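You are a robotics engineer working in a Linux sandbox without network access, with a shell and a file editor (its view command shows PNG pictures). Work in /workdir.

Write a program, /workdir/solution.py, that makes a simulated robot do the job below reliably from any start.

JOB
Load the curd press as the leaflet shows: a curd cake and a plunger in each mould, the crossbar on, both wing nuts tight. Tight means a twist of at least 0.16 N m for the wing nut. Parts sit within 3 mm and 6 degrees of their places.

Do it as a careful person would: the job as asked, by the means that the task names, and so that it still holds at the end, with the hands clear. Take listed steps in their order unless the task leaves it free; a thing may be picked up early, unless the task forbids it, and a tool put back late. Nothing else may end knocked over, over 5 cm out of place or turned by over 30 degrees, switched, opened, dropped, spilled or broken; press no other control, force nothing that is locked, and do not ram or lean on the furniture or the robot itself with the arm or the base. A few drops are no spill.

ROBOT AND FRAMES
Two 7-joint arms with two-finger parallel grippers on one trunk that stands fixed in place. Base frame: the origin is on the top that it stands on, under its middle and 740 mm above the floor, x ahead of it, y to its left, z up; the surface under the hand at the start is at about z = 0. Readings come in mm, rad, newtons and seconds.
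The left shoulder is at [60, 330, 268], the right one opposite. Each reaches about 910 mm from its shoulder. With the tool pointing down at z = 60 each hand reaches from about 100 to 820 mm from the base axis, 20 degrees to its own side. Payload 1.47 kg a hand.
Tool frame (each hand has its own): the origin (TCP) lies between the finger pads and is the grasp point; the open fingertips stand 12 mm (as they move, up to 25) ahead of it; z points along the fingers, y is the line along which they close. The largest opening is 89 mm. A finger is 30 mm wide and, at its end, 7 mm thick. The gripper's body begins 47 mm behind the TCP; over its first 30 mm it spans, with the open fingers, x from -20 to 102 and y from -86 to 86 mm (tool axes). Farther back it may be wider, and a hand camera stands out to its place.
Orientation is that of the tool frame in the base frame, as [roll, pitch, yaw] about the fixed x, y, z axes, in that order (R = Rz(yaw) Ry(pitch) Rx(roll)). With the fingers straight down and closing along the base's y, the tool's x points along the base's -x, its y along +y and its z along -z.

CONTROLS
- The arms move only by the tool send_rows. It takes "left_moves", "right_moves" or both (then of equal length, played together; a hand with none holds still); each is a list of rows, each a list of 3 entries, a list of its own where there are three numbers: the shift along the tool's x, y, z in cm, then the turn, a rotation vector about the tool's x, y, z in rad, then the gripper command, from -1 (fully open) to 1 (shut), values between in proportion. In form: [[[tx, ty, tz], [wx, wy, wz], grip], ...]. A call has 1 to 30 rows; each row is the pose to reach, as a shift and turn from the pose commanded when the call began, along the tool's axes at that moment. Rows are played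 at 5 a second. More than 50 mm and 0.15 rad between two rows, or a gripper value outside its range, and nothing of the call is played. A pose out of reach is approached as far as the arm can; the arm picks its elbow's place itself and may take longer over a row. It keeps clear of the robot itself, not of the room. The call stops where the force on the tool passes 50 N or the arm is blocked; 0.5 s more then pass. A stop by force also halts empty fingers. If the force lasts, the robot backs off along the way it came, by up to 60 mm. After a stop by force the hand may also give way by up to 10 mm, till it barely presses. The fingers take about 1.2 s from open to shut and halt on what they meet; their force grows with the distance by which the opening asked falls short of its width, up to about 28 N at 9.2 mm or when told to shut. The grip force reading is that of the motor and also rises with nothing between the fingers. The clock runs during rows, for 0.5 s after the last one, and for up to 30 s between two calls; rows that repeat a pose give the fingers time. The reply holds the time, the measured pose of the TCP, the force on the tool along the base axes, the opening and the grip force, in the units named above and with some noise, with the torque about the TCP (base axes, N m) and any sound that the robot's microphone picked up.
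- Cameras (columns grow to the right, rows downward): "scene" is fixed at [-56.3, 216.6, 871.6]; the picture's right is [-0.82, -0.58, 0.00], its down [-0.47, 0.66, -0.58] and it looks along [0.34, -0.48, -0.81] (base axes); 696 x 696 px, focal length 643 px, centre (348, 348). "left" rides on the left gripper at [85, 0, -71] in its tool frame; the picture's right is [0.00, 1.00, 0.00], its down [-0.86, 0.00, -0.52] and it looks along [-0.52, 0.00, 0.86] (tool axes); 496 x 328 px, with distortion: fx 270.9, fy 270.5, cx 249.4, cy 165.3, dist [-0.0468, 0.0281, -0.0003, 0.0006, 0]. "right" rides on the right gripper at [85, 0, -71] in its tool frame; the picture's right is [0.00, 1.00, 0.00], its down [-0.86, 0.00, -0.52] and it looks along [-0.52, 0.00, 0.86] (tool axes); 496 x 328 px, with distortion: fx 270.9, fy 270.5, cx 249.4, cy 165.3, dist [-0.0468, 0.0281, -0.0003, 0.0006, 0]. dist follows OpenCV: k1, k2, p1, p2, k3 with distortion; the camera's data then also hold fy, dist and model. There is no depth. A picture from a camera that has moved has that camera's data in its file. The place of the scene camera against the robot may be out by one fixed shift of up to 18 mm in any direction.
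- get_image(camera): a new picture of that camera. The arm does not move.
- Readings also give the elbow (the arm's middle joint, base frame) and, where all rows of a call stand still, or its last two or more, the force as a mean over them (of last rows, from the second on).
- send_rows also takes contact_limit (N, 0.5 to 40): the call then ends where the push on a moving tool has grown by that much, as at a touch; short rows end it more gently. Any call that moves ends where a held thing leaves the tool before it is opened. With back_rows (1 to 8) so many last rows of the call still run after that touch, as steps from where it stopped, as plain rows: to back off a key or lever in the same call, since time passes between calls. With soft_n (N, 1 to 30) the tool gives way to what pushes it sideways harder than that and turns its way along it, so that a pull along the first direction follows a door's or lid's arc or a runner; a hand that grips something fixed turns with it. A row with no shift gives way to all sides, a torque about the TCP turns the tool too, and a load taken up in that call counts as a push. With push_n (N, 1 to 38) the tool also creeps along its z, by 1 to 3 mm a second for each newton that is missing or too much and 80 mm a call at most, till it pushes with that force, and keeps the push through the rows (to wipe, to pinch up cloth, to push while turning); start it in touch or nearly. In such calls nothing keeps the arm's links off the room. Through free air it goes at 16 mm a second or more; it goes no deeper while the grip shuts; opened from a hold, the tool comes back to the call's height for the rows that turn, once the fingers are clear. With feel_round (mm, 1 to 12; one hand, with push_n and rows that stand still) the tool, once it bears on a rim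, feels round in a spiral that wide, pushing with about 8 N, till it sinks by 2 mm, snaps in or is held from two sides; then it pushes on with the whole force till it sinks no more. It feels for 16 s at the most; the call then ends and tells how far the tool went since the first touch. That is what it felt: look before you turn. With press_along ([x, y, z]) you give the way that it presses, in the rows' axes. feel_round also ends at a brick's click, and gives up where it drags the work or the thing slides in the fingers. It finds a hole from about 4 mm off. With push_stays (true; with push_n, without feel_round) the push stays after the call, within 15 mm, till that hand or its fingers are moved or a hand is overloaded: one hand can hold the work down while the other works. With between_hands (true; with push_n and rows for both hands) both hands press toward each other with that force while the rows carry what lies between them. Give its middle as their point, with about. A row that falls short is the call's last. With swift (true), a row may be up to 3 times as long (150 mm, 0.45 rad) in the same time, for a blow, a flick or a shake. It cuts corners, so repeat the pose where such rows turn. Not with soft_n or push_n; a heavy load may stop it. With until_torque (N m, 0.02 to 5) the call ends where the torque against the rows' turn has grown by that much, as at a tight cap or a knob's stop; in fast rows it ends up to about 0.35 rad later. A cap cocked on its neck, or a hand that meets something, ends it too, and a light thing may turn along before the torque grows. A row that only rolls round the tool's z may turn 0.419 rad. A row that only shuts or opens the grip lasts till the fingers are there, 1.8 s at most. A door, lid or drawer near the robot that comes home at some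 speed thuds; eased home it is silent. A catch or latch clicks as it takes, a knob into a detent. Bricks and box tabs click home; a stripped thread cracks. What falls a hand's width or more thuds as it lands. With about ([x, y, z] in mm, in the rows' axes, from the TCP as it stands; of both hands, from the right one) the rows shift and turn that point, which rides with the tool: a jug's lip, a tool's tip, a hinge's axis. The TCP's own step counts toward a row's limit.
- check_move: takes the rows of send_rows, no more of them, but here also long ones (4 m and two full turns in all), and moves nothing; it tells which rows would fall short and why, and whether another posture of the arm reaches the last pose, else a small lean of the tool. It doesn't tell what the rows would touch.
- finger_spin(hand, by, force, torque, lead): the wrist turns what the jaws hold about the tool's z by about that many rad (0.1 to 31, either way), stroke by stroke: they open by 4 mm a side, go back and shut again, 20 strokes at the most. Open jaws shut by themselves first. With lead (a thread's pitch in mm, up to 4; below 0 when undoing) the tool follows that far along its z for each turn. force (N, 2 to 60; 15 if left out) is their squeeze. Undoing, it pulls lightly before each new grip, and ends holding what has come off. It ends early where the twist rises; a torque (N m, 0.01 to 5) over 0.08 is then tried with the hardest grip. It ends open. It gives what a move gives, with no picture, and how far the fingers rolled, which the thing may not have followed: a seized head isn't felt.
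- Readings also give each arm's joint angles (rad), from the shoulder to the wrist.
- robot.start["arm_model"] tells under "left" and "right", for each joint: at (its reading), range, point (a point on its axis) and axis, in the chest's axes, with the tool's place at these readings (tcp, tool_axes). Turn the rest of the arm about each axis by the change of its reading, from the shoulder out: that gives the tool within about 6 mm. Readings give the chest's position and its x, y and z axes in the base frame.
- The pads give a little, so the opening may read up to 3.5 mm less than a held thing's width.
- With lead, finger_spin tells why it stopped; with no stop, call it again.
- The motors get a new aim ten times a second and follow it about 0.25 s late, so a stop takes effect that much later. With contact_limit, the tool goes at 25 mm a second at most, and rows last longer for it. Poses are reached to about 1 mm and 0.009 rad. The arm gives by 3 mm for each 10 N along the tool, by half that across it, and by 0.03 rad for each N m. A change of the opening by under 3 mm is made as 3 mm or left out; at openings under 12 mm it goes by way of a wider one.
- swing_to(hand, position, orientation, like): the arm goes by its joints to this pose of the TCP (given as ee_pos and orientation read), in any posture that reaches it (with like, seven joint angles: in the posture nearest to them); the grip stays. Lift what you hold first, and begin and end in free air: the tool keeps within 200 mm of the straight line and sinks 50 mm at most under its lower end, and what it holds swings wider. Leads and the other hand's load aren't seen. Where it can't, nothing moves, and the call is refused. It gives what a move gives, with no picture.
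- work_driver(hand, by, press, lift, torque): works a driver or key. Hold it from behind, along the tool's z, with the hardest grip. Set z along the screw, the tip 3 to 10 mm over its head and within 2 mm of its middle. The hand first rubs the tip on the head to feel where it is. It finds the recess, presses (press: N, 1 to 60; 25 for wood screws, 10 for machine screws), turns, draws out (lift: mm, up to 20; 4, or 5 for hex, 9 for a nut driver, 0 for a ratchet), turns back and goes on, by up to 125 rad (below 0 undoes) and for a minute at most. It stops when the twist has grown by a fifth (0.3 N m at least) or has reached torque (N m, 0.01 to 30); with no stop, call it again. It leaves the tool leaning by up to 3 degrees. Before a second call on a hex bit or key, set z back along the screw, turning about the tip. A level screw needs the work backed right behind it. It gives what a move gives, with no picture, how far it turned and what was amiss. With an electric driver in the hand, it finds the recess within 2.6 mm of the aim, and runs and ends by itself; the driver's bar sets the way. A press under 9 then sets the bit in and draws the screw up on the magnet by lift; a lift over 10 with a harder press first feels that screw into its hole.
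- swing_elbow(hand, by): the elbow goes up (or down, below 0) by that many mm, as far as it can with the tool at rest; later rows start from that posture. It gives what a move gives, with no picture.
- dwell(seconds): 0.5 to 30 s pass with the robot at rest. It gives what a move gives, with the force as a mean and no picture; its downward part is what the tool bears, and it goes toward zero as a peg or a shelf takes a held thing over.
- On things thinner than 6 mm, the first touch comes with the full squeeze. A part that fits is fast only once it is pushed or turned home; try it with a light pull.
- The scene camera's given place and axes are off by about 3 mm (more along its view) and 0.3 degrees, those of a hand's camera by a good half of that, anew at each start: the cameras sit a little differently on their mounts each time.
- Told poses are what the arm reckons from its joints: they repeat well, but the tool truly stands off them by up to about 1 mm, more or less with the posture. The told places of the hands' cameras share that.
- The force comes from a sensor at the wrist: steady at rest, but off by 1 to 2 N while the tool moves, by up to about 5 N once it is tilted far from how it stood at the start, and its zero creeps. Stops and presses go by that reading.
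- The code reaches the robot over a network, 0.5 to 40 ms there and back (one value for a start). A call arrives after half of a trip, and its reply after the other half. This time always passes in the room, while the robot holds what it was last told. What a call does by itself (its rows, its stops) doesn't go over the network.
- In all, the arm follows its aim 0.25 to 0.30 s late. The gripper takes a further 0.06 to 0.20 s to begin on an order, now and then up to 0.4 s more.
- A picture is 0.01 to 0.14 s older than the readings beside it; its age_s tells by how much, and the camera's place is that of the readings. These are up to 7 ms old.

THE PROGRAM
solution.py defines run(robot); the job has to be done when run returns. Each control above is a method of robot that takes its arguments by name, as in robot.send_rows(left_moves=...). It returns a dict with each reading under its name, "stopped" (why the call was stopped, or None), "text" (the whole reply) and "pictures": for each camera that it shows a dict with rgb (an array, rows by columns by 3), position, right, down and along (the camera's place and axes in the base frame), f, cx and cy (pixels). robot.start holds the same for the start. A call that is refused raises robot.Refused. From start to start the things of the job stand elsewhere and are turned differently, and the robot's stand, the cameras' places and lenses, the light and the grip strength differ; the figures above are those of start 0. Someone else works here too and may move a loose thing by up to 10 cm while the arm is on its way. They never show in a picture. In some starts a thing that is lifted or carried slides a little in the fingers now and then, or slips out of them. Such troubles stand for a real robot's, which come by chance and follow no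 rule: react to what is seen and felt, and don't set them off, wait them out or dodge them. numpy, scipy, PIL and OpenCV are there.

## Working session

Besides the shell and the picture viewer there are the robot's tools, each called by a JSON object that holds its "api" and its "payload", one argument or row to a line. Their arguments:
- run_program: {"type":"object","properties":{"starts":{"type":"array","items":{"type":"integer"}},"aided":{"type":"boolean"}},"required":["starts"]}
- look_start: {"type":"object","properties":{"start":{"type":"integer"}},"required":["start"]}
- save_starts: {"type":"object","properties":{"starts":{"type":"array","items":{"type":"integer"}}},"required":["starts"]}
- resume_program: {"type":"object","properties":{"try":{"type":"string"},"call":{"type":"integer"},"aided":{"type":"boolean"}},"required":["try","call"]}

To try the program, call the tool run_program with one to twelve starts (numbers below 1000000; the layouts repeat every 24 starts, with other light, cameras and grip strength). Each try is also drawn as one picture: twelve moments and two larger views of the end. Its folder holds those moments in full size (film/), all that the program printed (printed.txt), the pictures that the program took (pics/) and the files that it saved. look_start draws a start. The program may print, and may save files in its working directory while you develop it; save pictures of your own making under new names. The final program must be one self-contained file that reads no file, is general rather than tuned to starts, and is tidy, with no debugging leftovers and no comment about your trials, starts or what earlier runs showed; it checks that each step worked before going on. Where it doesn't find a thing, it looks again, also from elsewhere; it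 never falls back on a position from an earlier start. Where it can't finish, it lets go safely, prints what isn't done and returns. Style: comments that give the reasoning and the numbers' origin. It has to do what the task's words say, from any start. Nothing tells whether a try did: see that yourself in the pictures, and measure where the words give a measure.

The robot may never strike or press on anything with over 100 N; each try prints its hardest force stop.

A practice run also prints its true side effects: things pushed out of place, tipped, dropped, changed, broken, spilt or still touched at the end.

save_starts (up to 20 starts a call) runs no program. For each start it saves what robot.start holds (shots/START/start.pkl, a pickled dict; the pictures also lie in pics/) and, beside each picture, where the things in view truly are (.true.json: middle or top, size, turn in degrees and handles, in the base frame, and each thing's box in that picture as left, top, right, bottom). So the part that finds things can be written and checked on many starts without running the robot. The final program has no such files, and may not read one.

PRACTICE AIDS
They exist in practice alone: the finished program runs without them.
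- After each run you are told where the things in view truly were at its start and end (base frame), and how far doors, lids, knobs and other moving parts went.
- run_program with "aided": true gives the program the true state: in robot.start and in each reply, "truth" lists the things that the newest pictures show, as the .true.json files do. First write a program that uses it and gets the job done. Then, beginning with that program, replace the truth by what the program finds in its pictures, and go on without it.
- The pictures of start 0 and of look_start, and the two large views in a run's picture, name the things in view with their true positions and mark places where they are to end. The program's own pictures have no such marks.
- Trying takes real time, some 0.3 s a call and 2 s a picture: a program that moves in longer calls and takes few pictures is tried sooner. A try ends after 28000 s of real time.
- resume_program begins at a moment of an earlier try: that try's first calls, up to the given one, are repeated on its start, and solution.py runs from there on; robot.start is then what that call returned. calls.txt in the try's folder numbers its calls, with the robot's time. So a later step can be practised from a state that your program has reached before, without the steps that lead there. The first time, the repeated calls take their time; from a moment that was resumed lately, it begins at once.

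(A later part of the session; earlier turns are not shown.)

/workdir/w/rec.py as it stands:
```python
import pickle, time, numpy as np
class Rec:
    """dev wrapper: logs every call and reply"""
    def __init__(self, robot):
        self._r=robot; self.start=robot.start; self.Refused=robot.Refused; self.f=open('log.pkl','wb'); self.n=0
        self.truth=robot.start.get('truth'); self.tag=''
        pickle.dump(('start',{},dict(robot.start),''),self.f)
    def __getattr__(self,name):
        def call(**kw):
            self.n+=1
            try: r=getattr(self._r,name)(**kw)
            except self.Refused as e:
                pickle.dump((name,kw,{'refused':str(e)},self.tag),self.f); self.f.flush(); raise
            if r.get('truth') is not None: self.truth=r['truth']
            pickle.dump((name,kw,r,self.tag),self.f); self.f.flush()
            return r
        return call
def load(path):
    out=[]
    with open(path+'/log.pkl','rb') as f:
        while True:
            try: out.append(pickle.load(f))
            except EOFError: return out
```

{"api": "run_program", "payload": {
  "starts": [201,202,203,204,205,206,209,211],
  "aided": true
}}

```text
start 201: the program ran to its end; ended at 1865 s after 1176 calls; force stops 0; side effects: none; picture: runs/056_start201/film.png
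truly, at the start (base frame, mm): curd press base middle [197.0, -243.0, 75.0], turned -90.0 degrees; slotted curd mould middle [174.0, -425.0, 38.0], turned -163.0 degrees; curd cake middle [346.0, -366.0, 21.0], turned 177.0 degrees; wooden plunger middle [218.0, -548.0, 36.0], turned 0.0 degrees; slotted curd mould middle [312.0, -450.0, 41.0], turned 0.0 degrees; curd cake middle [290.0, 53.0, 31.0], turned 167.0 degrees; wooden plunger middle [312.0, -548.0, 36.0], turned 0.0 degrees; wing nut middle [247.0, -6.0, 21.0], turned -162.0 degrees; curd press leaflet middle [523.0, -249.0, 133.0], turned -96.0 degrees; cream dairy board middle [230.0, 20.0, 9.0], turned 180.0 degrees; red painted board middle [265.0, -500.0, 5.0], turned 0.0 degrees
truly, at the end (base frame, mm): curd press base middle [198.0, -243.0, 75.0], turned -90.0 degrees; slotted curd mould middle [199.0, -200.0, 57.0], turned -173.0 degrees; curd cake middle [199.0, -286.0, 47.0], turned -159.0 degrees; wooden plunger middle [199.0, -285.0, 94.0], turned 105.0 degrees; slotted curd mould middle [199.0, -285.0, 57.0], turned 75.0 degrees; curd cake middle [197.0, -199.0, 47.0], turned -177.0 degrees; wooden plunger middle [198.0, -199.0, 94.0], turned 90.0 degrees; press crossbar middle [199.0, -243.0, 129.0], turned 90.0 degrees; wing nut middle [198.0, -343.0, 148.0], turned 139.0 degrees; wing nut middle [198.0, -143.0, 148.0], turned 96.0 degrees; noodle machine crank middle [324.0, 544.0, 187.0], turned to 0.0 degrees (shut 0.0, open 360.0); garlic press lever middle [145.0, 968.0, 331.0], turned to 0.0 degrees (shut 0.0, open 93.0); noodle tray middle [310.0, 600.0, 113.0], turned 0.0 degrees; stiff noodle dough middle [295.0, 830.0, 122.0], turned -90.0 degrees; red painted board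 middle [265.0, -500.0, 5.0], turned 0.0 degrees
truly, parts that move: garlic press lever turns from 0 (shut) to 93 (open) degrees: 0 at the start, 0 to 0 on the way, 0 at the end; noodle machine crank turns from 0 (shut) to 360 (open) degrees: 0 at the start, 0 to 0 on the way, 0 at the end
cake: the cake is not where it was
cake: the cake slipped out
cake: the cake slipped out
bar: the bar slipped out
nut: the nut slipped out
nut: no nut is in reach
The press is loaded and both wing nuts are tight.
clock 1864.8 real 2619

start 202: the program ran to its end; ended at 2309 s after 1342 calls; force stops 0; side effects: none; picture: runs/056_start202/film.png
truly, at the start (base frame, mm): curd press base middle [205.0, -247.0, 75.0], turned -85.0 degrees; slotted curd mould middle [218.0, -450.0, 41.0], turned 0.0 degrees; curd cake middle [338.0, -143.0, 21.0], turned 111.0 degrees; wooden plunger middle [235.0, -559.0, 36.0], turned -159.0 degrees; slotted curd mould middle [341.0, -452.0, 41.0], turned -36.0 degrees; curd cake middle [288.0, 24.0, 31.0], turned 180.0 degrees; wooden plunger middle [312.0, -548.0, 36.0], turned 0.0 degrees; press crossbar middle [154.0, 20.0, 27.0], turned -90.0 degrees; wing nut middle [232.0, 66.0, 21.0], turned -116.0 degrees; wing nut middle [214.0, -12.0, 21.0], turned -90.0 degrees; curd press leaflet middle [531.0, -260.0, 133.0], turned -89.0 degrees; cream dairy board middle [230.0, 20.0, 9.0], turned 180.0 degrees; red painted board middle [265.0, -500.0, 5.0], turned 0.0 degrees
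truly, at the end (base frame, mm): curd press base middle [206.0, -247.0, 75.0], turned -85.0 degrees; slotted curd mould middle [203.0, -205.0, 57.0], turned -110.0 degrees; wooden plunger middle [210.0, -291.0, 94.0], turned -63.0 degrees; slotted curd mould middle [211.0, -290.0, 57.0], turned 50.0 degrees; wooden plunger middle [203.0, -206.0, 94.0], turned 80.0 degrees; press crossbar middle [206.0, -247.0, 129.0], turned -85.0 degrees; wing nut middle [215.0, -347.0, 148.0], turned -125.0 degrees; wing nut middle [197.0, -148.0, 148.0], turned -73.0 degrees; noodle machine crank middle [324.0, 544.0, 187.0], turned to 0.0 degrees (shut 0.0, open 360.0); noodle tray middle [310.0, 600.0, 113.0], turned 0.0 degrees; red painted board middle [265.0, -500.0, 5.0], turned 0.0 degrees
truly, parts that move: noodle machine crank turns from 0 (shut) to 360 (open) degrees: 0 at the start, 0 to 0 on the way, 0 at the end
mould: the mould slipped out
mould: no mould is in reach
cake: the cake slipped out
bar: the bar slipped out
bar: no bar is in reach
bar: no bar is in reach
bar: the fingers did not close on the bar
The press is loaded and both wing nuts are tight.
clock 2309.1 real 3430

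start 203: the program ran to its end; ended at 2218 s after 1153 calls; force stops 0; side effects: none; picture: runs/056_start203/film.png
truly, at the start (base frame, mm): curd press base middle [205.0, -248.0, 75.0], turned -93.0 degrees; slotted curd mould middle [218.0, -450.0, 41.0], turned 0.0 degrees; curd cake middle [327.0, -95.0, 26.0], turned 144.0 degrees; wooden plunger middle [218.0, -548.0, 36.0], turned 0.0 degrees; slotted curd mould middle [329.0, -441.0, 41.0], turned -60.0 degrees; curd cake middle [252.0, 61.0, 31.0], turned -43.0 degrees; wooden plunger middle [312.0, -548.0, 36.0], turned 0.0 degrees; press crossbar middle [124.0, 16.0, 27.0], turned -89.0 degrees; wing nut middle [183.0, 95.0, 21.0], turned -89.0 degrees; wing nut middle [184.0, -15.0, 21.0], turned -89.0 degrees; curd press leaflet middle [520.0, -297.0, 133.0], turned -91.0 degrees; cream dairy board middle [200.0, 17.0, 9.0], turned -179.0 degrees
truly, at the end (base frame, mm): curd press base middle [205.0, -248.0, 75.0], turned -93.0 degrees; slotted curd mould middle [204.0, -291.0, 57.0], turned 101.0 degrees; curd cake middle [204.0, -290.0, 47.0], turned -172.0 degrees; wooden plunger middle [208.0, -205.0, 94.0], turned -3.0 degrees; slotted curd mould middle [208.0, -205.0, 57.0], turned -3.0 degrees; curd cake middle [208.0, -203.0, 47.0], turned -44.0 degrees; wooden plunger middle [537.0, -88.0, 29.0], turned -119.0 degrees; press crossbar middle [124.0, 16.0, 27.0], turned -89.0 degrees; wing nut middle [183.0, 95.0, 21.0], turned -89.0 degrees; wing nut middle [184.0, -15.0, 21.0], turned -89.0 degrees; red painted board middle [265.0, -500.0, 5.0], turned 0.0 degrees
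truly, parts that move: noodle machine crank turns from 0 (shut) to 360 (open) degrees: 0 at the start, 0 to 0 on the way, 0 at the end
plunger: the plunger slipped out
plunger: the plunger slipped out
plunger: no plunger is in reach
plunger: no plunger is in reach
plunger: no plunger is in reach
plunger: no plunger is in reach
plunger: no plunger is in reach
plunger: no plunger is in reach
plunger: no plunger is in reach
plunger: no plunger is in reach
plunger: no plunger is in reach
plunger: no plunger is in reach
Not done: plunger, bar, nut, nut.
clock 2218.2 real 3077

start 204: the program ran to its end; ended at 1789 s after 1105 calls; force stops 0; side effects: none; picture: runs/056_start204/film.png
truly, at the start (base frame, mm): curd press base middle [200.0, -252.0, 75.0], turned -82.0 degrees; slotted curd mould middle [213.0, -457.0, 41.0], turned 2.0 degrees; curd cake middle [338.0, -142.0, 21.0], turned -158.0 degrees; wooden plunger middle [216.0, -555.0, 36.0], turned 2.0 degrees; slotted curd mould middle [307.0, -454.0, 41.0], turned 2.0 degrees; curd cake middle [288.0, 24.0, 31.0], turned 180.0 degrees; wooden plunger middle [291.0, -541.0, 36.0], turned 20.0 degrees; press crossbar middle [154.0, 20.0, 27.0], turned -90.0 degrees; wing nut middle [214.0, 98.0, 21.0], turned -90.0 degrees; wing nut middle [226.0, 39.0, 21.0], turned -150.0 degrees; curd press leaflet middle [513.0, -255.0, 133.0], turned -83.0 degrees; cream dairy board middle [230.0, 20.0, 9.0], turned 180.0 degrees; red painted board middle [262.0, -505.0, 5.0], turned 2.0 degrees
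truly, at the end (base frame, mm): curd press base middle [199.0, -252.0, 75.0], turned -82.0 degrees; slotted curd mould middle [194.0, -210.0, 57.0], turned 25.0 degrees; curd cake middle [206.0, -294.0, 47.0], turned -146.0 degrees; wooden plunger middle [194.0, -210.0, 94.0], turned 84.0 degrees; slotted curd mould middle [206.0, -295.0, 57.0], turned 82.0 degrees; curd cake middle [194.0, -211.0, 47.0], turned 158.0 degrees; wooden plunger middle [207.0, -294.0, 94.0], turned 13.0 degrees; press crossbar middle [199.0, -252.0, 129.0], turned -82.0 degrees; wing nut middle [213.0, -351.0, 148.0], turned -121.0 degrees; noodle machine crank middle [324.0, 544.0, 187.0], turned to 0.0 degrees (shut 0.0, open 360.0); noodle tray middle [310.0, 600.0, 113.0], turned 0.0 degrees; red painted board middle [262.0, -505.0, 5.0], turned 2.0 degrees
truly, parts that move: noodle machine crank turns from 0 (shut) to 360 (open) degrees: 0 at the start, 0 to 0 on the way, 0 at the end
plunger: the plunger slipped out
bar: the bar slipped out
nut: the nut slipped out
The press is loaded and both wing nuts are tight.
clock 1789.0 real 2498

start 205: the program ran to its end; ended at 2128 s after 1286 calls; force stops 0; side effects: none; picture: runs/056_start205/film.png
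truly, at the start (base frame, mm): curd press base middle [229.0, -209.0, 75.0], turned 173.0 degrees; slotted curd mould middle [214.0, -457.0, 41.0], turned 7.0 degrees; curd cake middle [373.0, 61.0, 21.0], turned -75.0 degrees; wooden plunger middle [226.0, -555.0, 36.0], turned 7.0 degrees; slotted curd mould middle [308.0, -446.0, 41.0], turned 7.0 degrees; curd cake middle [275.0, 38.0, 31.0], turned -175.0 degrees; wooden plunger middle [319.0, -543.0, 36.0], turned 7.0 degrees; press crossbar middle [142.0, 22.0, 27.0], turned -85.0 degrees; wing nut middle [200.0, 74.0, 21.0], turned 83.0 degrees; wing nut middle [205.0, -4.0, 21.0], turned -85.0 degrees; cream dairy board middle [218.0, 29.0, 9.0], turned -175.0 degrees; curd press leaflet middle [525.0, -281.0, 133.0], turned -83.0 degrees; red painted board middle [267.0, -501.0, 5.0], turned 7.0 degrees
truly, at the end (base frame, mm): curd press base middle [229.0, -209.0, 75.0], turned 172.0 degrees; slotted curd mould middle [187.0, -204.0, 57.0], turned 168.0 degrees; curd cake middle [187.0, -203.0, 47.0], turned -56.0 degrees; wooden plunger middle [187.0, -204.0, 94.0], turned 105.0 degrees; slotted curd mould middle [272.0, -214.0, 57.0], turned 59.0 degrees; curd cake middle [272.0, -216.0, 47.0], turned -154.0 degrees; wooden plunger middle [273.0, -214.0, 94.0], turned 60.0 degrees; press crossbar middle [229.0, -210.0, 129.0], turned -8.0 degrees; wing nut middle [130.0, -196.0, 148.0], turned 133.0 degrees; wing nut middle [328.0, -223.0, 148.0], turned -120.0 degrees; noodle machine crank middle [324.0, 544.0, 187.0], turned to 0.0 degrees (shut 0.0, open 360.0); noodle tray middle [310.0, 600.0, 113.0], turned 0.0 degrees; red painted board middle [267.0, -501.0, 5.0], turned 7.0 degrees
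truly, parts that move: noodle machine crank turns from 0 (shut) to 360 (open) degrees: 0 at the start, 0 to 0 on the way, 0 at the end
mould: the mould slipped out
mould: no mould is in reach
bar: the bar slipped out
nut: the nut slipped out
nut: the fingers did not close on the nut
nut: no nut is in reach
nut: the fingers did not close on the nut
The press is loaded and both wing nuts are tight.
clock 2127.8 real 2893

start 206: the program ran to its end; ended at 1656 s after 1039 calls; force stops 0; side effects: none; picture: runs/056_start206/film.png
truly, at the start (base frame, mm): curd press base middle [230.0, -254.0, 75.0], turned -95.0 degrees; slotted curd mould middle [218.0, -450.0, 41.0], turned 0.0 degrees; curd cake middle [356.0, -94.0, 26.0], turned 61.0 degrees; wooden plunger middle [235.0, -558.0, 36.0], turned -60.0 degrees; slotted curd mould middle [312.0, -450.0, 41.0], turned 0.0 degrees; curd cake middle [287.0, 25.0, 31.0], turned -180.0 degrees; wooden plunger middle [312.0, -548.0, 36.0], turned 0.0 degrees; wing nut middle [257.0, 85.0, 21.0], turned -9.0 degrees; cream dairy board middle [229.0, 20.0, 9.0], turned -180.0 degrees; curd press leaflet middle [536.0, -271.0, 133.0], turned -83.0 degrees
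truly, at the end (base frame, mm): curd press base middle [229.0, -254.0, 75.0], turned -96.0 degrees; slotted curd mould middle [225.0, -297.0, 57.0], turned 23.0 degrees; curd cake middle [225.0, -298.0, 47.0], turned 54.0 degrees; wooden plunger middle [234.0, -211.0, 94.0], turned 52.0 degrees; slotted curd mould middle [234.0, -212.0, 57.0], turned 33.0 degrees; wooden plunger middle [224.0, -297.0, 94.0], turned 53.0 degrees; press crossbar middle [229.0, -254.0, 129.0], turned -96.0 degrees; wing nut middle [219.0, -354.0, 148.0], turned -121.0 degrees; wing nut middle [240.0, -155.0, 148.0], turned -166.0 degrees; noodle machine crank middle [324.0, 544.0, 187.0], turned to 0.0 degrees (shut 0.0, open 360.0); noodle tray middle [310.0, 600.0, 113.0], turned 0.0 degrees; red painted board middle [265.0, -500.0, 5.0], turned 0.0 degrees
truly, parts that move: noodle machine crank turns from 0 (shut) to 360 (open) degrees: 0 at the start, 0 to 0 on the way, 0 at the end
plunger: the plunger slipped out
plunger: the plunger slipped out
bar: the bar slipped out
The press is loaded and both wing nuts are tight.
clock 1655.6 real 2332

start 209: the program ran to its end; ended at 2021 s after 1319 calls; force stops 0; side effects: none; picture: runs/056_start209/film.png
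truly, at the start (base frame, mm): curd press base middle [225.0, -255.0, 75.0], turned -90.0 degrees; slotted curd mould middle [190.0, -442.0, 41.0], turned -152.0 degrees; curd cake middle [347.0, -122.0, 21.0], turned -119.0 degrees; wooden plunger middle [222.0, -544.0, 36.0], turned -2.0 degrees; slotted curd mould middle [403.0, -508.0, 31.0], turned -91.0 degrees; curd cake middle [309.0, 8.0, 31.0], turned -60.0 degrees; wooden plunger middle [316.0, -547.0, 36.0], turned -2.0 degrees; press crossbar middle [168.0, 28.0, 27.0], turned -90.0 degrees; wing nut middle [234.0, 45.0, 21.0], turned 164.0 degrees; wing nut middle [228.0, -5.0, 21.0], turned -90.0 degrees; curd press leaflet middle [499.0, -245.0, 133.0], turned -91.0 degrees; cream dairy board middle [244.0, 27.0, 9.0], turned 180.0 degrees; red painted board middle [270.0, -497.0, 5.0], turned -2.0 degrees
truly, at the end (base frame, mm): curd press base middle [225.0, -255.0, 75.0], turned -90.0 degrees; slotted curd mould middle [225.0, -298.0, 57.0], turned -91.0 degrees; curd cake middle [224.0, -299.0, 47.0], turned -159.0 degrees; wooden plunger middle [225.0, -298.0, 94.0], turned 88.0 degrees; slotted curd mould middle [225.0, -213.0, 57.0], turned -16.0 degrees; curd cake middle [225.0, -213.0, 47.0], turned -61.0 degrees; wooden plunger middle [225.0, -213.0, 94.0], turned 73.0 degrees; press crossbar middle [225.0, -255.0, 129.0], turned -90.0 degrees; wing nut middle [389.0, -71.0, 11.0], turned 3.0 degrees; wing nut middle [224.0, -355.0, 148.0], turned -144.0 degrees; red painted board middle [270.0, -497.0, 5.0], turned -2.0 degrees
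truly, parts that move: noodle machine crank turns from 0 (shut) to 360 (open) degrees: 0 at the start, 0 to 0 on the way, 0 at the end
cake: the cake is not where it was
bar: the bar slipped out
nut: the nut slipped out
nut: the nut slipped out
nut: no nut is in reach
nut: no nut is in reach
nut: no nut is in reach
nut: no nut is in reach
nut: no nut is in reach
nut: no nut is in reach
nut: no nut is in reach
nut: no nut is in reach
nut: no nut is in reach
Not done: nut.
clock 2021.0 real 2611

start 211: the program ran to its end; ended at 2553 s after 1637 calls; force stops 0; side effects: none; picture: runs/056_start211/film.png
truly, at the start (base frame, mm): curd press base middle [219.0, -209.0, 75.0], turned 176.0 degrees; slotted curd mould middle [180.0, -451.0, 41.0], turned 128.0 degrees; curd cake middle [321.0, -1.0, 31.0], turned -6.0 degrees; wooden plunger middle [217.0, -553.0, 36.0], turned 2.0 degrees; slotted curd mould middle [295.0, -439.0, 41.0], turned -159.0 degrees; curd cake middle [247.0, 24.0, 31.0], turned 166.0 degrees; wooden plunger middle [311.0, -550.0, 36.0], turned 2.0 degrees; press crossbar middle [146.0, 16.0, 27.0], turned -88.0 degrees; wing nut middle [203.0, 96.0, 21.0], turned -88.0 degrees; wing nut middle [274.0, 98.0, 21.0], turned -9.0 degrees; curd press leaflet middle [514.0, -252.0, 133.0], turned -99.0 degrees; cream dairy board middle [222.0, 19.0, 9.0], turned -178.0 degrees; red painted board middle [262.0, -504.0, 5.0], turned 2.0 degrees
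truly, at the end (base frame, mm): curd press base middle [219.0, -209.0, 75.0], turned 176.0 degrees; slotted curd mould middle [177.0, -205.0, 57.0], turned 120.0 degrees; wooden plunger middle [178.0, -205.0, 94.0], turned 103.0 degrees; slotted curd mould middle [262.0, -211.0, 57.0], turned 81.0 degrees; wooden plunger middle [263.0, -211.0, 94.0], turned 109.0 degrees; press crossbar middle [220.0, -208.0, 129.0], turned -4.0 degrees; wing nut middle [120.0, -202.0, 148.0], turned -167.0 degrees; wing nut middle [319.0, -216.0, 148.0], turned 104.0 degrees; noodle machine crank middle [324.0, 544.0, 187.0], turned to 0.0 degrees (shut 0.0, open 360.0); noodle tray middle [310.0, 600.0, 113.0], turned 0.0 degrees; red painted board middle [262.0, -504.0, 5.0], turned 2.0 degrees
truly, parts that move: noodle machine crank turns from 0 (shut) to 360 (open) degrees: 0 at the start, 0 to 0 on the way, 0 at the end
mould: the mould slipped out
mould: the mould slipped out
mould: no mould is in reach
plunger: the plunger is not where it was
bar: the bar slipped out
nut: the nut slipped out
nut: the fingers did not close on the nut
nut: the fingers did not close on the nut
nut: the fingers met something beside the nut
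nut: the fingers met something beside the nut
nut: the fingers did not close on the nut
The press is loaded and both wing nuts are tight.
clock 2552.6 real 3487
```

```bash
cd /workdir; cat w/brief.py; f=$(find runs/056_start209 -name dev.txt); n=$(grep -n "DROPPED nut" $f | tail -1 | cut -d: -f1); sed -n "$n,\$p" $f | grep -v "place \|calibrate" | cut -c1-210 | head -22
```

```text
import sys,re
run,a=sys.argv[1],sys.argv[2]; n=int(sys.argv[3]) if len(sys.argv)>3 else 30
L=open(f'/workdir/runs/{run}/dev.txt').read().split('\n')
i=[k for k,l in enumerate(L) if re.search(a,l)][int(sys.argv[4]) if len(sys.argv)>4 else 0]
out=[l for l in L[i:] if not re.search(r'find_press|place press|place mould|clear_hand ok|see_closely ok|fetch TROUBLE|search_lost ok|twist',l)][:n]
for l in out:
    l=re.sub(r"\('(press|leaflet)'.*?\), ",'',l); l=re.sub(r'\.0\b','',l); l=re.sub(r' \d+s r\d+\]',']',l); l=re.sub(r'stopped in.*','STOP',l).replace("'",'').replace('{contact_limit: ','{')
    print(l[:260])
[806 1198s r1613] DROPPED nut share 0.46 [271.6 -70.1 214.2]
[806 1198s r1613] fetch ok None
[808 1199s r1614] put TROUBLE the nut slipped out
[811 1202s r1617] clear_hand ok None
[826 1217s r1633] search_lost nut n4 sh0.14 [230.2 -155.3 145.7] d[4.5 -0.2 0.4] t2.9 y29.6 | err[ 5.7 199.7  8.2] t0 y-144.0
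[858 1254s r1669] find_press press n12 sh0.74 [225.1 -255.2  0. ] d[-0.4 -0.1 0. ] t0.0 y-90.3 | err[0.1 -0.2 0. ] t0 y-90.0
[858 1254s r1688] survey [('press', [226.0, -255.0, 0.0], 0), ('leaflet', [480.0, -245.0, 137.0], 60), ('nut', [390.0, -72.0, -0.0], 0), ('mould', [225.0, -298.0, 26.0], 0), ('mould', [226.0, -212.0, 26.0], 0),
[858 1254s r1688] search_lost ok None
[873 1287s r1717] closely nut n4 sh0.74 [389.9 -72.1 -0.3] d[-0.1 -0. -0.1] t1.1 y2.9 | err[0.7 -1.1 -0.8] t1 y3.0
[873 1287s r1717] see_closely ok True
[873 1287s r1717] stand_up ok None
[879 1301s r1739] plan TROUBLE no nut is in reach
[879 1301s r1739] fetch TROUBLE no nut is in reach
[880 1308s r1744] clear_hand ok None
[914 1349s r1784] find_press press n8 sh0.46 [225.2 -254.3  0. ] d[-0.4 0.8 0. ] t0.0 y-90.0 | err[0.2 0.7 0. ] t0 y-90.0
[914 1349s r1803] survey [('press', [226.0, -255.0, 0.0], 0), ('leaflet', [480.0, -245.0, 137.0], 60), ('nut', [386.0, -72.0, 4.0], 1), ('mould', [225.0, -298.0, 26.0], 0), ('mould', [226.0, -212.0, 26.0], 0), 
[932 1389s r1842] closely nut n4 sh0.73 [390.3 -71.7  0.1] d[4.5 0.4 -4.1] t1.6 y2.8 | err[1. -0.9 -0.4] t1 y3.0
[932 1389s r1842] see_closely ok True
[932 1389s r1842] stand_up ok None
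[934 1396s r1855] plan TROUBLE no nut is in reach
[934 1396s r1855] fetch TROUBLE no nut is in reach
[935 1402s r1860] clear_hand ok None
```

```bash
cd /workdir; f=$(find runs/056_start203 -name dev.txt); n=$(grep -n "DROPPED plunger" $f | tail -1 | cut -d: -f1); sed -n "$n,\$p" $f | grep -v "place \|calibrate" | cut -c1-260 | head -16
```

```text
[242 335s r464] DROPPED plunger share 0.49 [ 260.7 -381.4  238.8]
[242 335s r464] fetch ok None
[244 336s r466] put TROUBLE the plunger slipped out
[245 337s r467] clear_hand ok None
[263 359s r494] search_lost plunger n4 sh0.22 [210.9 -202.8  67.7] d[3.9 2.8 -0.3] t3.3 y87.2 | err[-20.5 271.8 64.6] t109 y-24.0
[297 401s r542] find_press press n12 sh0.76 [204.9 -248.4  0. ] d[-0.  0.1 0. ] t0.0 y87.2 | err[-0.1 -0.4 0. ] t0 y-93.0
[297 401s r591] survey [('press', [205.0, -249.0, 0.0], 0), ('leaflet', [503.0, -297.0, 139.0], 60), ('bar', [123.0, 15.0, 18.0], 0), ('plunger', [223.0, -499.0, 37.0], 109), ('plunger', [218.0, -549.0, 10.0], 0), ('nut', [183.0, -16.0, 10.0], 1), ('nut', [182
[297 401s r591] search_lost ok None
[314 447s r636] closely plunger n4 sh0.68 [222.8 -498.5  37.7] d[-7.3 -23.3 35.4] t108.9 y164.4 | err[0.2 -0.1 0.2] t109 y-24.0
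[314 447s r636] see_closely ok True
[322 468s r658] line {'contact_limit': 5} short 0.0 [ 234.2 -462.3   41.3] goal [ 234.1 -462.7   41.5] F [-0.7 -0.1 -0.2] 
[331 492s r706] EVENT put_back swing_to ['heard: thud'] stopped (right hand): the held thing left the tool; the commanded pose is now th [291.7  40.3 271. ] 0.0
[335 498s r714] put_back ok None
[338 503s r718] clear_hand ok None
[338 503s r718] stand_up TROUBLE the plunger slipped out
[338 503s r718] fetch TROUBLE the plunger slipped out
```

```bash
cd /workdir; f=$(find runs/056_start203 -name dev.txt); n=$(grep -n "stand_up TROUBLE the plunger slipped" $f | tail -1 | cut -d: -f1); sed -n "$n,\$p" $f | grep  "closely plunger\|survey\|search_lost pl" | sed -E "s/\('(press|leaflet|bar|nut|mould|cake)', \[[^]]*\], [0-9]+\),? ?//g" | cut -c1-170 | head -24; ls runs/056_start203/pics | tail -3; cat w/pic.py
```

```text
[357 526s r742] search_lost plunger n4 sh0.25 [209.7 -202.3  67.2] d[2.6 3.3 -0.8] t2.1 y87.2 | err[-328.2 -114.7  64.2] t0 y-119.0
[418 651s r970] survey [('plunger', [217.0, -549.0, 9.0], 1), ]
[439 708s r1021] closely plunger n4 sh0.79 [217.1 -549.1  10.4] d[0.1 -0.4 1.5] t0.9 y30.0 | err[-0.5 -0.9 0.4] t0 y0.0
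[553 912s r1324] survey [('plunger', [207.0, -206.0, 68.0], 0)]
[630 1091s r1573] survey [('plunger', [141.0, -12.0, 42.0], 118), ('plunger', [207.0, -206.0, 68.0], 0)]
[647 1142s r1617] closely plunger n4 sh0.25 [138.  -9.1 36.7] d[-26.  3.  33.4] t116.6 y90.6 | err[-46.8 196.2 -68.9] t0 y-3.0
[700 1230s r1761] survey [('plunger', [142.0, -36.0, 42.0], 118), ('plunger', [207.0, -206.0, 68.0], 0)]
[721 1290s r1814] closely plunger n4 sh0.23 [138.7 -35.8 37.8] d[-25.8 -0.1 34. ] t116.8 y90.7 | err[-46.1 169.6 -68. ] t0 y-3.0
[799 1448s r2092] survey [('plunger', [207.0, -206.0, 68.0], 0)]
[876 1627s r2355] survey [('plunger', [207.0, -206.0, 68.0], 0)]
[953 1805s r2597] survey [('plunger', [141.0, 98.0, 43.0], 119), ('plunger', [207.0, -206.0, 68.0], 0)]
[970 1856s r2640] closely plunger n4 sh0.24 [166. 123.9 50.2] d[2.6 25.7 45.3] t117.9 y1.2 | err[-370.4 188.9  9. ] t0 y-119.0
[1048 2005s r2850] survey [('plunger', [207.0, -206.0, 68.0], 0)]
[1082 2076s r2932] survey [('plunger', [148.0, -342.0, 48.0], 106), ('plunger', [207.0, -206.0, 68.0], 0)]
[1091 2111s r2961] closely plunger n2 sh0.45 [143.6 -340.7  51.8] d[-29.5  2.2 37.3] t113.8 y87.4 | err[-40.7 -137.  -52.7] t0 y-3.0
[1130 2162s r3033] survey [('plunger', [139.0, 3.0, 41.0], 114), ('plunger', [207.0, -206.0, 68.0], 0)]
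[1149 2210s r3070] closely plunger n4 sh0.25 [130.2  1.2 38.3] d[-32.5 -2.3 34. ] t112.2 y90.5 | err[-53.7 206.4 -65.5] t0 y-3.0
992_right.png
999_right.json
999_right.png
import sys; sys.path.insert(0,'/workdir/w')
from rec import load
from rect import tile
import cv2,numpy as np
# pic.py run calls [scale] [x0,x1,y0,y1]
L=load('/workdir/runs/'+sys.argv[1]); S=float(sys.argv[3]) if len(sys.argv)>3 else 1
c=[int(v) for v in sys.argv[4].split(',')] if len(sys.argv)>4 else (0,496,0,328); ims=[]
for i in map(int,sys.argv[2].split(',')):
    while L[i][0]!='get_image': i-=1
    im=cv2.resize(list(L[i][2]['pictures'].values())[0]['rgb'][c[2]:c[3],c[0]:c[1],::-1].copy(),None,fx=S,fy=S,interpolation=cv2.INTER_CUBIC)
    cv2.putText(im,f'{i} {L[i][3]}',(3,14),0,.5,(0,255,255),1); ims.append(im)
tile(ims,W=1600)
```

View /workdir/runs/056_start203/film.png

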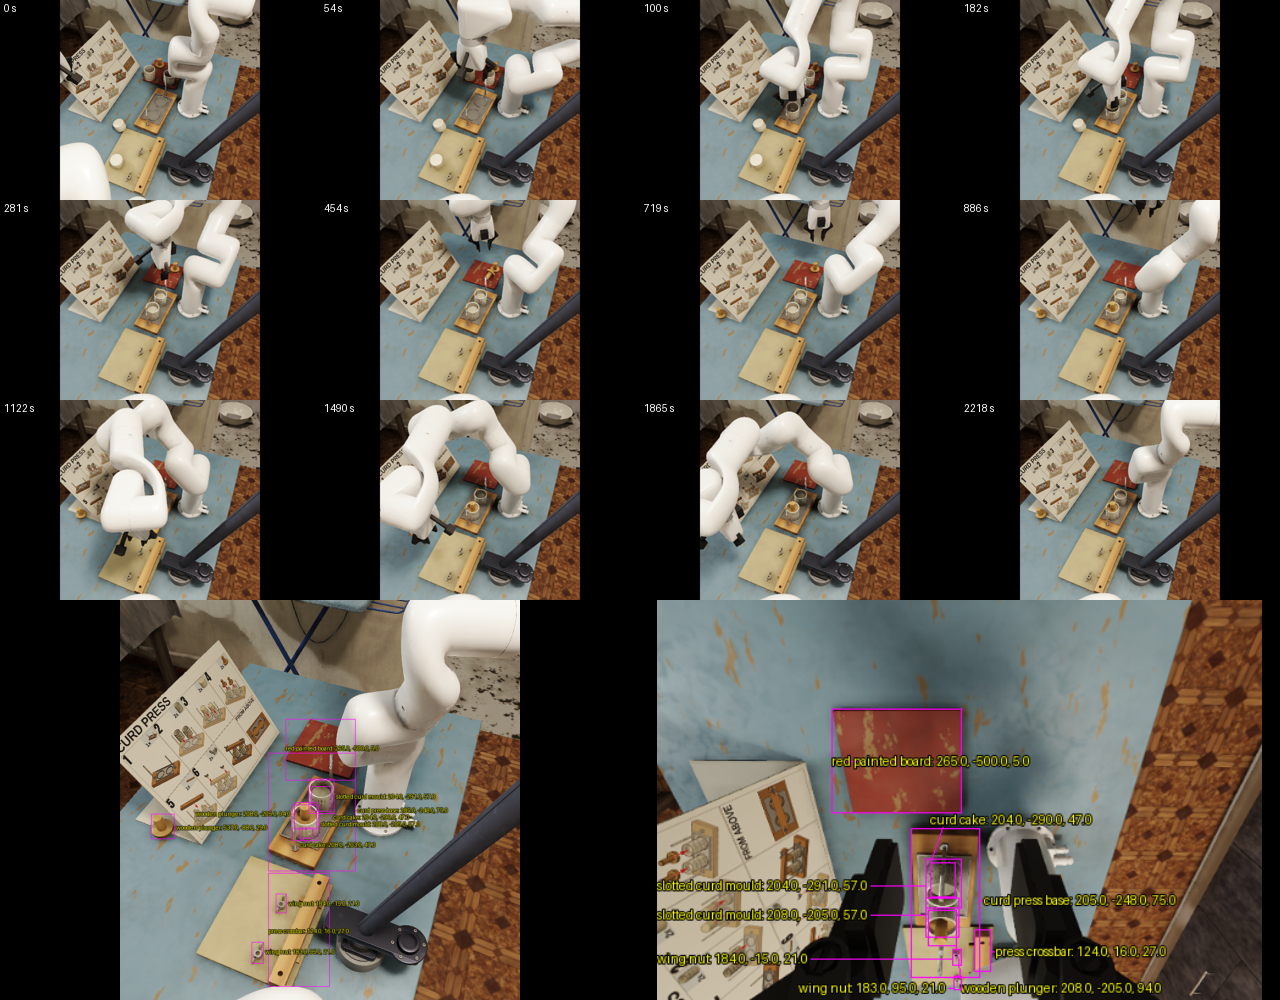

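```bash
cd /workdir; for s in 211 205; do f=$(find runs/056_start$s -name dev.txt); n=$(grep -n "DROPPED nut" $f | tail -1 | cut -d: -f1); echo == $s; sed -n "$n,\$p" $f | grep  "closely nut\|stand_up TROUBLE\|plan TROUBLE\|line {\|DROPPED\|put_back\|standing nut" | sed -E "s/ [0-9]+s r[0-9]+\]/]/; s/\{'contact_limit': /{/; s/stopped .*/STOP/" | cut -c1-140 | head -24; done
```

```text
== 211
[869] DROPPED nut share 0.0 [203.9  96.2 214.9]
[939] closely nut n4 sh0.73 [275.2 98.6  9.3] d[0.1 0. -0.4] t0.5 y171.0 | err[1.2 0.5 -1.2] t0 y-9.0
[957] closely nut n4 sh0.80 [204.5 164.2 20.2] d[-0.2 0.1 20.8] t180.0 y-88.3 | err[0.5 0.2 -1.3] t180 y92.0
[963] line {5} short 9.0 [204.1 165.   32.2] goal [204.5 164.2  23.2] F [ 1.1  0.3 -0.2] STOP
[965] stand_up TROUBLE the fingers did not close on the nut
[1017] closely nut n4 sh0.72 [275.2 98.4  9.3] d[0.1 0. -0.3] t0.5 y171.2 | err[1.2 0.4 -1.2] t0 y-9.0
[1035] closely nut n4 sh0.80 [205.2 167.3 20.1] d[0.1 0.2 20.4] t179.9 y-87.9 | err[1.2 0.3 -1.4] t180 y92.0
[1040] line {5} short 9.0 [205.5 167.1  32.1] goal [205.2 167.3  23.1] F [ 1.  -0.5 -0.7] STOP
[1042] stand_up TROUBLE the fingers did not close on the nut
[1091] closely nut n4 sh0.73 [275.2 98.4  9.5] d[0.1 -0.  0.3] t0.1 y171.0 | err[1.2 0.4 -1. ] t0 y-9.0
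[1109] closely nut n4 sh0.80 [205.3 168.9 19.7] d[0.1 0.1 20.1] t179.7 y92.4 | err[1.3 0.8 -1.8] t180 y93.0
[1114] line {5} short 12.8 [211.8 169.2  36.5] goal [205.4 168.8  25.6] F [ 0.3  0.2 -0.7] STOP
[1114] stand_up TROUBLE the fingers met something beside the nut
[1134] closely nut n4 sh0.74 [275.3 98.4  8.9] d[0.1 -0. -0.6] t0.7 y-8.7 | err[1.1 0.4 -1.6] t0 y-9.0
[1149] closely nut n4 sh0.80 [205.1 168.9 20. ] d[-0.2 0.1 21.2] t179.8 y93.2 | err[1.2 0.9 -1.5] t180 y93.0
[1155] line {5} short 12.8 [212.  169.4  36.7] goal [205.3 168.9  25.8] F [ 0.4 -0.1 -0.2] STOP
[1155] stand_up TROUBLE the fingers met something beside the nut
[1175] closely nut n4 sh0.72 [275.3 98.6  9.7] d[0.1 0.2 0.8] t0.7 y171.2 | err[1.2 0.5 -0.8] t0 y-9.0
[1191] closely nut n4 sh0.80 [205.2 168.9 20.1] d[-0. -0. 21.1] t179.8 y92.3 | err[1.2 0.9 -1.4] t180 y93.0
[1197] line {5} short 10.4 [205.  169.3  36.4] goal [205.3 168.9  25.9] F [ 0.8 -0.5 -0.1] STOP
[1200] stand_up TROUBLE the fingers did not close on the nut
[1248] closely nut n4 sh0.74 [275.3 98.4  9.2] d[0.2 -0.2 0.1] t0.6 y-8.8 | err[1.2 0.4 -1.3] t0 y-9.0
[1259] closely nut n2 sh0.64 [168.7 179.5 12.1] d[-8.6 4.5 12.4] t102.0 y62.2 | err[0.8 0.8 1.9] t97 y64.0
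[1265] line {5} short 0.0 [181.4 173.3  28.6] goal [180.6 173.4  28.6] F [ 0.6  0.2 -1.1] 
== 205
[788] DROPPED nut share 0.0 [201.8  75.  215.4]
[858] closely nut n4 sh0.46 [195.3 74.1 20.6] d[8.2 6.6 12.6] t101.3 y-50.9 | err[1.5 0.3 0.5] t97 y130.0
[864] line {5} short 7.0 [188.1  68.2  43.7] goal [188.9  68.3  36.7] F [ 0.4 -1.3  2.6] STOP
[866] stand_up TROUBLE the fingers did not close on the nut
[904] plan TROUBLE no nut is in reach
[951] closely nut n4 sh0.47 [196.4 75.7 20.9] d[8.9 5.6 13.2] t103.6 y-60.4 | err[1.8 1.2 0.4] t97 y121.0
[957] line {5} short 5.6 [185.8  68.6  39.9] goal [185.3  68.6  34.2] F [ 1.1 -1.3  2. ] STOP
[959] stand_up TROUBLE the fingers did not close on the nut
[1057] closely nut n4 sh0.43 [195.5 65.5 20.4] d[7.2 -6.8 17.2] t102.8 y-127.5 | err[1.2 -0.5 0. ] t97 y52.0
[1064] line {5} short 0.0 [188.9  69.9  35.7] goal [188.5  70.4  36.1] F [ 0.6 -1.   1.3] 
[1074] line {3} short 21.9 [211.9  58.3  35.4] goal [211.8  58.4  13.5] F [ 0.6 -1.1  1.1] STOP
[1074] put_back ok None
[1095] closely nut n4 sh0.66 [204.6 74.9  9.7] d[-0.3 3.9 -9.1] t0.9 y49.8 | err[1.5 0.8 -0.8] t0 y50.0
[1101] standing nut n1 sh0.72 [204.3 75.3  9.2] d[-0. 0. -0.] t0.0 y49.8 | err[1.3 1.3 -1.3] t0 y50.0
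[1104] standing nut n1 sh0.69 [204.4 75.2 10.4] d[-0. 0. -0.] t0.0 y49.7 | err[1.4 1.2 -0.1] t0 y50.0
[1106] line {5} short 0.0 [205.   74.6  40.6] goal [204.4  75.2  40.4] F [ 0.7 -1.   1.1] 
[1120] line {3} short 6.5 [ 135.2 -199.5  180.3] goal [ 134.9 -199.1  173.7] F [ 0.8 -1.1  1.4] STOP
[1123] line {3} short 3.6 [ 131.5 -195.7  178.8] goal [ 131.8 -195.1  175.3] F [ 0.8 -1.2  0.7] STOP
[1128] line {3} short 6.7 [ 134.7 -198.9  180.4] goal [ 134.8 -199.   173.7] F [ 0.9 -1.2  1.4] STOP
[1131] line {3} short 1.6 [ 131.6 -195.6  177. ] goal [ 131.7 -195.1  175.5] F [ 0.7 -1.3  1.6] STOP
[1145] line {5} short 0.0 [ 131.6 -195.9  167.3] goal [ 131.1 -195.9  166.9] F [ 0.6 -1.2  0.9] 
[1154] line {5} short 0.0 [ 131.2 -196.5  166.8] goal [ 130.9 -196.   166.9] F [ 0.9 -1.3  1.1] 
[1163] line {5} short 0.0 [ 130.6 -196.   167.2] goal [ 130.4 -196.   166.9] F [ 0.8 -1.3  1.1] 
[1172] line {5} short 0.0 [ 130.7 -195.8  166.9] goal [ 130.4 -195.9  166.9] F [ 0.6 -1.3  1. ] 
```

```bash
cd /workdir; cat w/res2.py; cat w/res.py; sed -n 1,30p w/bar51.py; f=$(find runs/056_start209 -name dev.txt); grep -n "tighten ok\|put ok\|DROPPED\|survey" $f | cut -c1-60 | sed -n 1,22p; grep -n "calibrate press" $f | tail -2 | cut -c1-200
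```

```text
import sys,re,ast; sys.path.insert(0,'/workdir/w')
from devrun import *
from res import restore
def resume(run,done,upto,steps):
    def main(job):
        L=[l for l in open(f'/workdir/runs/{run}/dev.txt') if int(l[1:].split()[0])<=upto]
        side=[l for l in L if ' plan (' in l][-1].split(')) ')[1].split()[0]
        restore(job,run,done,side); job.done=done
        ms=[l for l in L if 'calibrate press' in l]
        if len(ms)>2: job.hand.calibrated=False; job.hand.mount[:]=0
        lf=[s for s in ast.literal_eval([l for l in L if ' survey [' in l][0].split('survey ')[1]) if s[0]=='leaflet'][0][1]
        job.leaflet=[Thing('leaflet',standing((lf[0],lf[1],0),0)@LEAFLET_AT_REST)]
        job.free_spots=[p for p in (np.array(re.search(r'\[([^\]]*)\] hold',l).group(1).split(),float) for l in L if ' plan (' in l and "'bar'" not in l) if p[2]<15]
        f=Job.fetch
        def fetch(self,*a):
            Job.fetch=f; self.stood=np.eye(4); raise Missing('lost')
        Job.fetch=fetch
        for k in range(steps):
            ok=job.step(*STEPS[job.done]); print(ok); job.done+=1
            if not ok: break
    return main
import sys,re; sys.path.insert(0,'/workdir/w')
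from lib import *
def restore(job,run,done,side='right'):
    L=[l for l in open(f'/workdir/runs/{run}/dev.txt')]
    l=[l for l in L if 'mount' in l][1]
    if job.hand.side!=side: job.hand=job.hand.other
    job.hand.mount[:]=np.array(l.split('mount')[1].strip(' []\n').split(),float)/[1,1,1,1e3,1e3,1e3]; job.hand.calibrated=True; job.hand.other.parked=True
    xy=np.array(re.search(r'sh[\d.]+ \[(.*?)\]',l).group(1).split(),float); y=float(re.search(r' y(-?[\d.]+) ',l).group(1))
    job.press=Thing('press',standing(xy,np.radians(y))); job.placed=[job.seated(k,p,yaw_of(job.press.pose)) for k,p in STEPS[:done]]
    job.hand.opening=job.hand.width; job.tall[:]=[]
from nutroom import *
import re,ast,sys
def scene(run,call):
    job=hands(run); log=load('/workdir/runs/'+run)
    l=[l for l in open(f'/workdir/runs/{run}/dev.txt') if ' survey ' in l and int(l[1:].split()[0])<=call]
    S=ast.literal_eval(l[-1].split('survey ')[1]); m=[l for l in open(f'/workdir/runs/{run}/dev.txt') if 'mount' in l][1]
    y=np.radians(float(re.search(r' y(-?[\d.]+) ',m).group(1)))
    job.press=Thing('press',standing(S[0][1],y)); job.placed=[job.seated(k,p,0) for k,p in STEPS[:6]]
    lf=[s for s in S if s[0]=='leaflet'][0][1]; job.leaflet=[Thing('leaflet',standing((lf[0],lf[1],0),0)@LEAFLET_AT_REST)]; job.tall[:]=solids_of(job.leaflet)
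    job.loose=[Thing('nut',standing(s[1],np.pi/2)) for s in S if s[0]=='nut']
    for h in (job.hand,job.hand.other): h.park=lambda h=h: h.readings.__setitem__(h.side+'_joint angles',(lambda q,c,_:q[c.argmin()])(*h.choices([([pointing_down(h.arm.shoulder+(110,np.copysign(310,h.arm.shoulder[1]),150),y)],0) for y in YAWS[::3]])))
    return job
def barpose(pos,yaw,roll,pitch=0): return standing(pos,np.radians(yaw))@frame(rot=turn_about(1,np.radians(pitch))@turn_about(0,np.radians(roll)))
if __name__=='__main__':
  for run,call,pose in (('051_start3',460,barpose((169,389,10),-13,0)),('051_start19',810,barpose((157,30,20),59,-22,-5)),('051_start45',850,barpose((177,47,20),46,-12,-5))):
    job=scene(run,call); bar=Thing('bar',pose); job.loose.append(bar); print(run)
    for h in (job.hand,job.hand.other):
      job.use(h)
      for off,lean in itertools.product(HANDLING['bar'].offsets,(0,.3,-.3)):
        hold=hold_of('bar',off,lean); cols=job.pick_columns(bar,hold); here0=h.choices(cols)[0]
        h.load=load_spheres('bar',inverse(hold)); here=h.choices(cols)[0]
        if len(here0):
          there=h.choices(job.place_columns('bar',inverse(hold),(0,0,120)))[0]
          print(' ',h.side,off,lean,'cols',len(cols),'free',len(here0),'loaded',len(here),'there',len(there),'pairs',np.isfinite(effort(here[:,None],there,True)).sum())
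        h.load=h.load[:0]
1:[29 33s r54] survey [('press', [226.0, -255.0, 0.0], 0), (
21:[77 105s r126] put ok None
38:[108 145s r176] put ok None
45:[134 178s r228] survey [('press', [226.0, -255.0, 0.0], 0
73:[204 281s r363] put ok None
105:[264 360s r488] put ok None
134:[315 425s r581] put ok None
153:[346 465s r641] put ok None
159:[369 497s r680] DROPPED bar share 0.0 [169.   -2.7 211.6
165:[427 568s r786] survey [('press', [226.0, -255.0, 0.0], 
186:[474 644s r869] put ok None
192:[492 670s r897] DROPPED nut share 0.0 [235.4  45.  214.8
198:[552 742s r983] survey [('press', [226.0, -255.0, 0.0], 
229:[656 918s r1206] put ok None
280:[787 1170s r1585] tighten ok None
286:[806 1198s r1613] DROPPED nut share 0.46 [271.6 -70.1 21
292:[858 1254s r1688] survey [('press', [226.0, -255.0, 0.0]
301:[914 1349s r1803] survey [('press', [226.0, -255.0, 0.0]
309:[970 1446s r1921] survey [('press', [226.0, -255.0, 0.0]
317:[1023 1530s r2025] survey [('press', [226.0, -255.0, 0.0
325:[1079 1624s r2170] survey [('press', [226.0, -255.0, 0.0
333:[1133 1712s r2271] survey [('press', [226.0, -255.0, 0.0
3:[46 65s r87] calibrate press n4 sh0.82 [225.6 -255.1  0. ] d[-0.1 0.3 0. ] t0.0 y-90.1 | err[0.6 -0.1 0. ] t0 y-90.0 mount [0.1 -1.1 -0. -2.2 -0.  0.1]
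4:[46 65s r87] calibrate press n4 sh0.82 [225.6 -255.1  0. ] d[-0. 0. 0.] t0.0 y-90.1 | err[0.6 -0.1 0. ] t0 y-90.0 mount [0.1 -1.1 -0. -2.4 -0.1 0.1]
```

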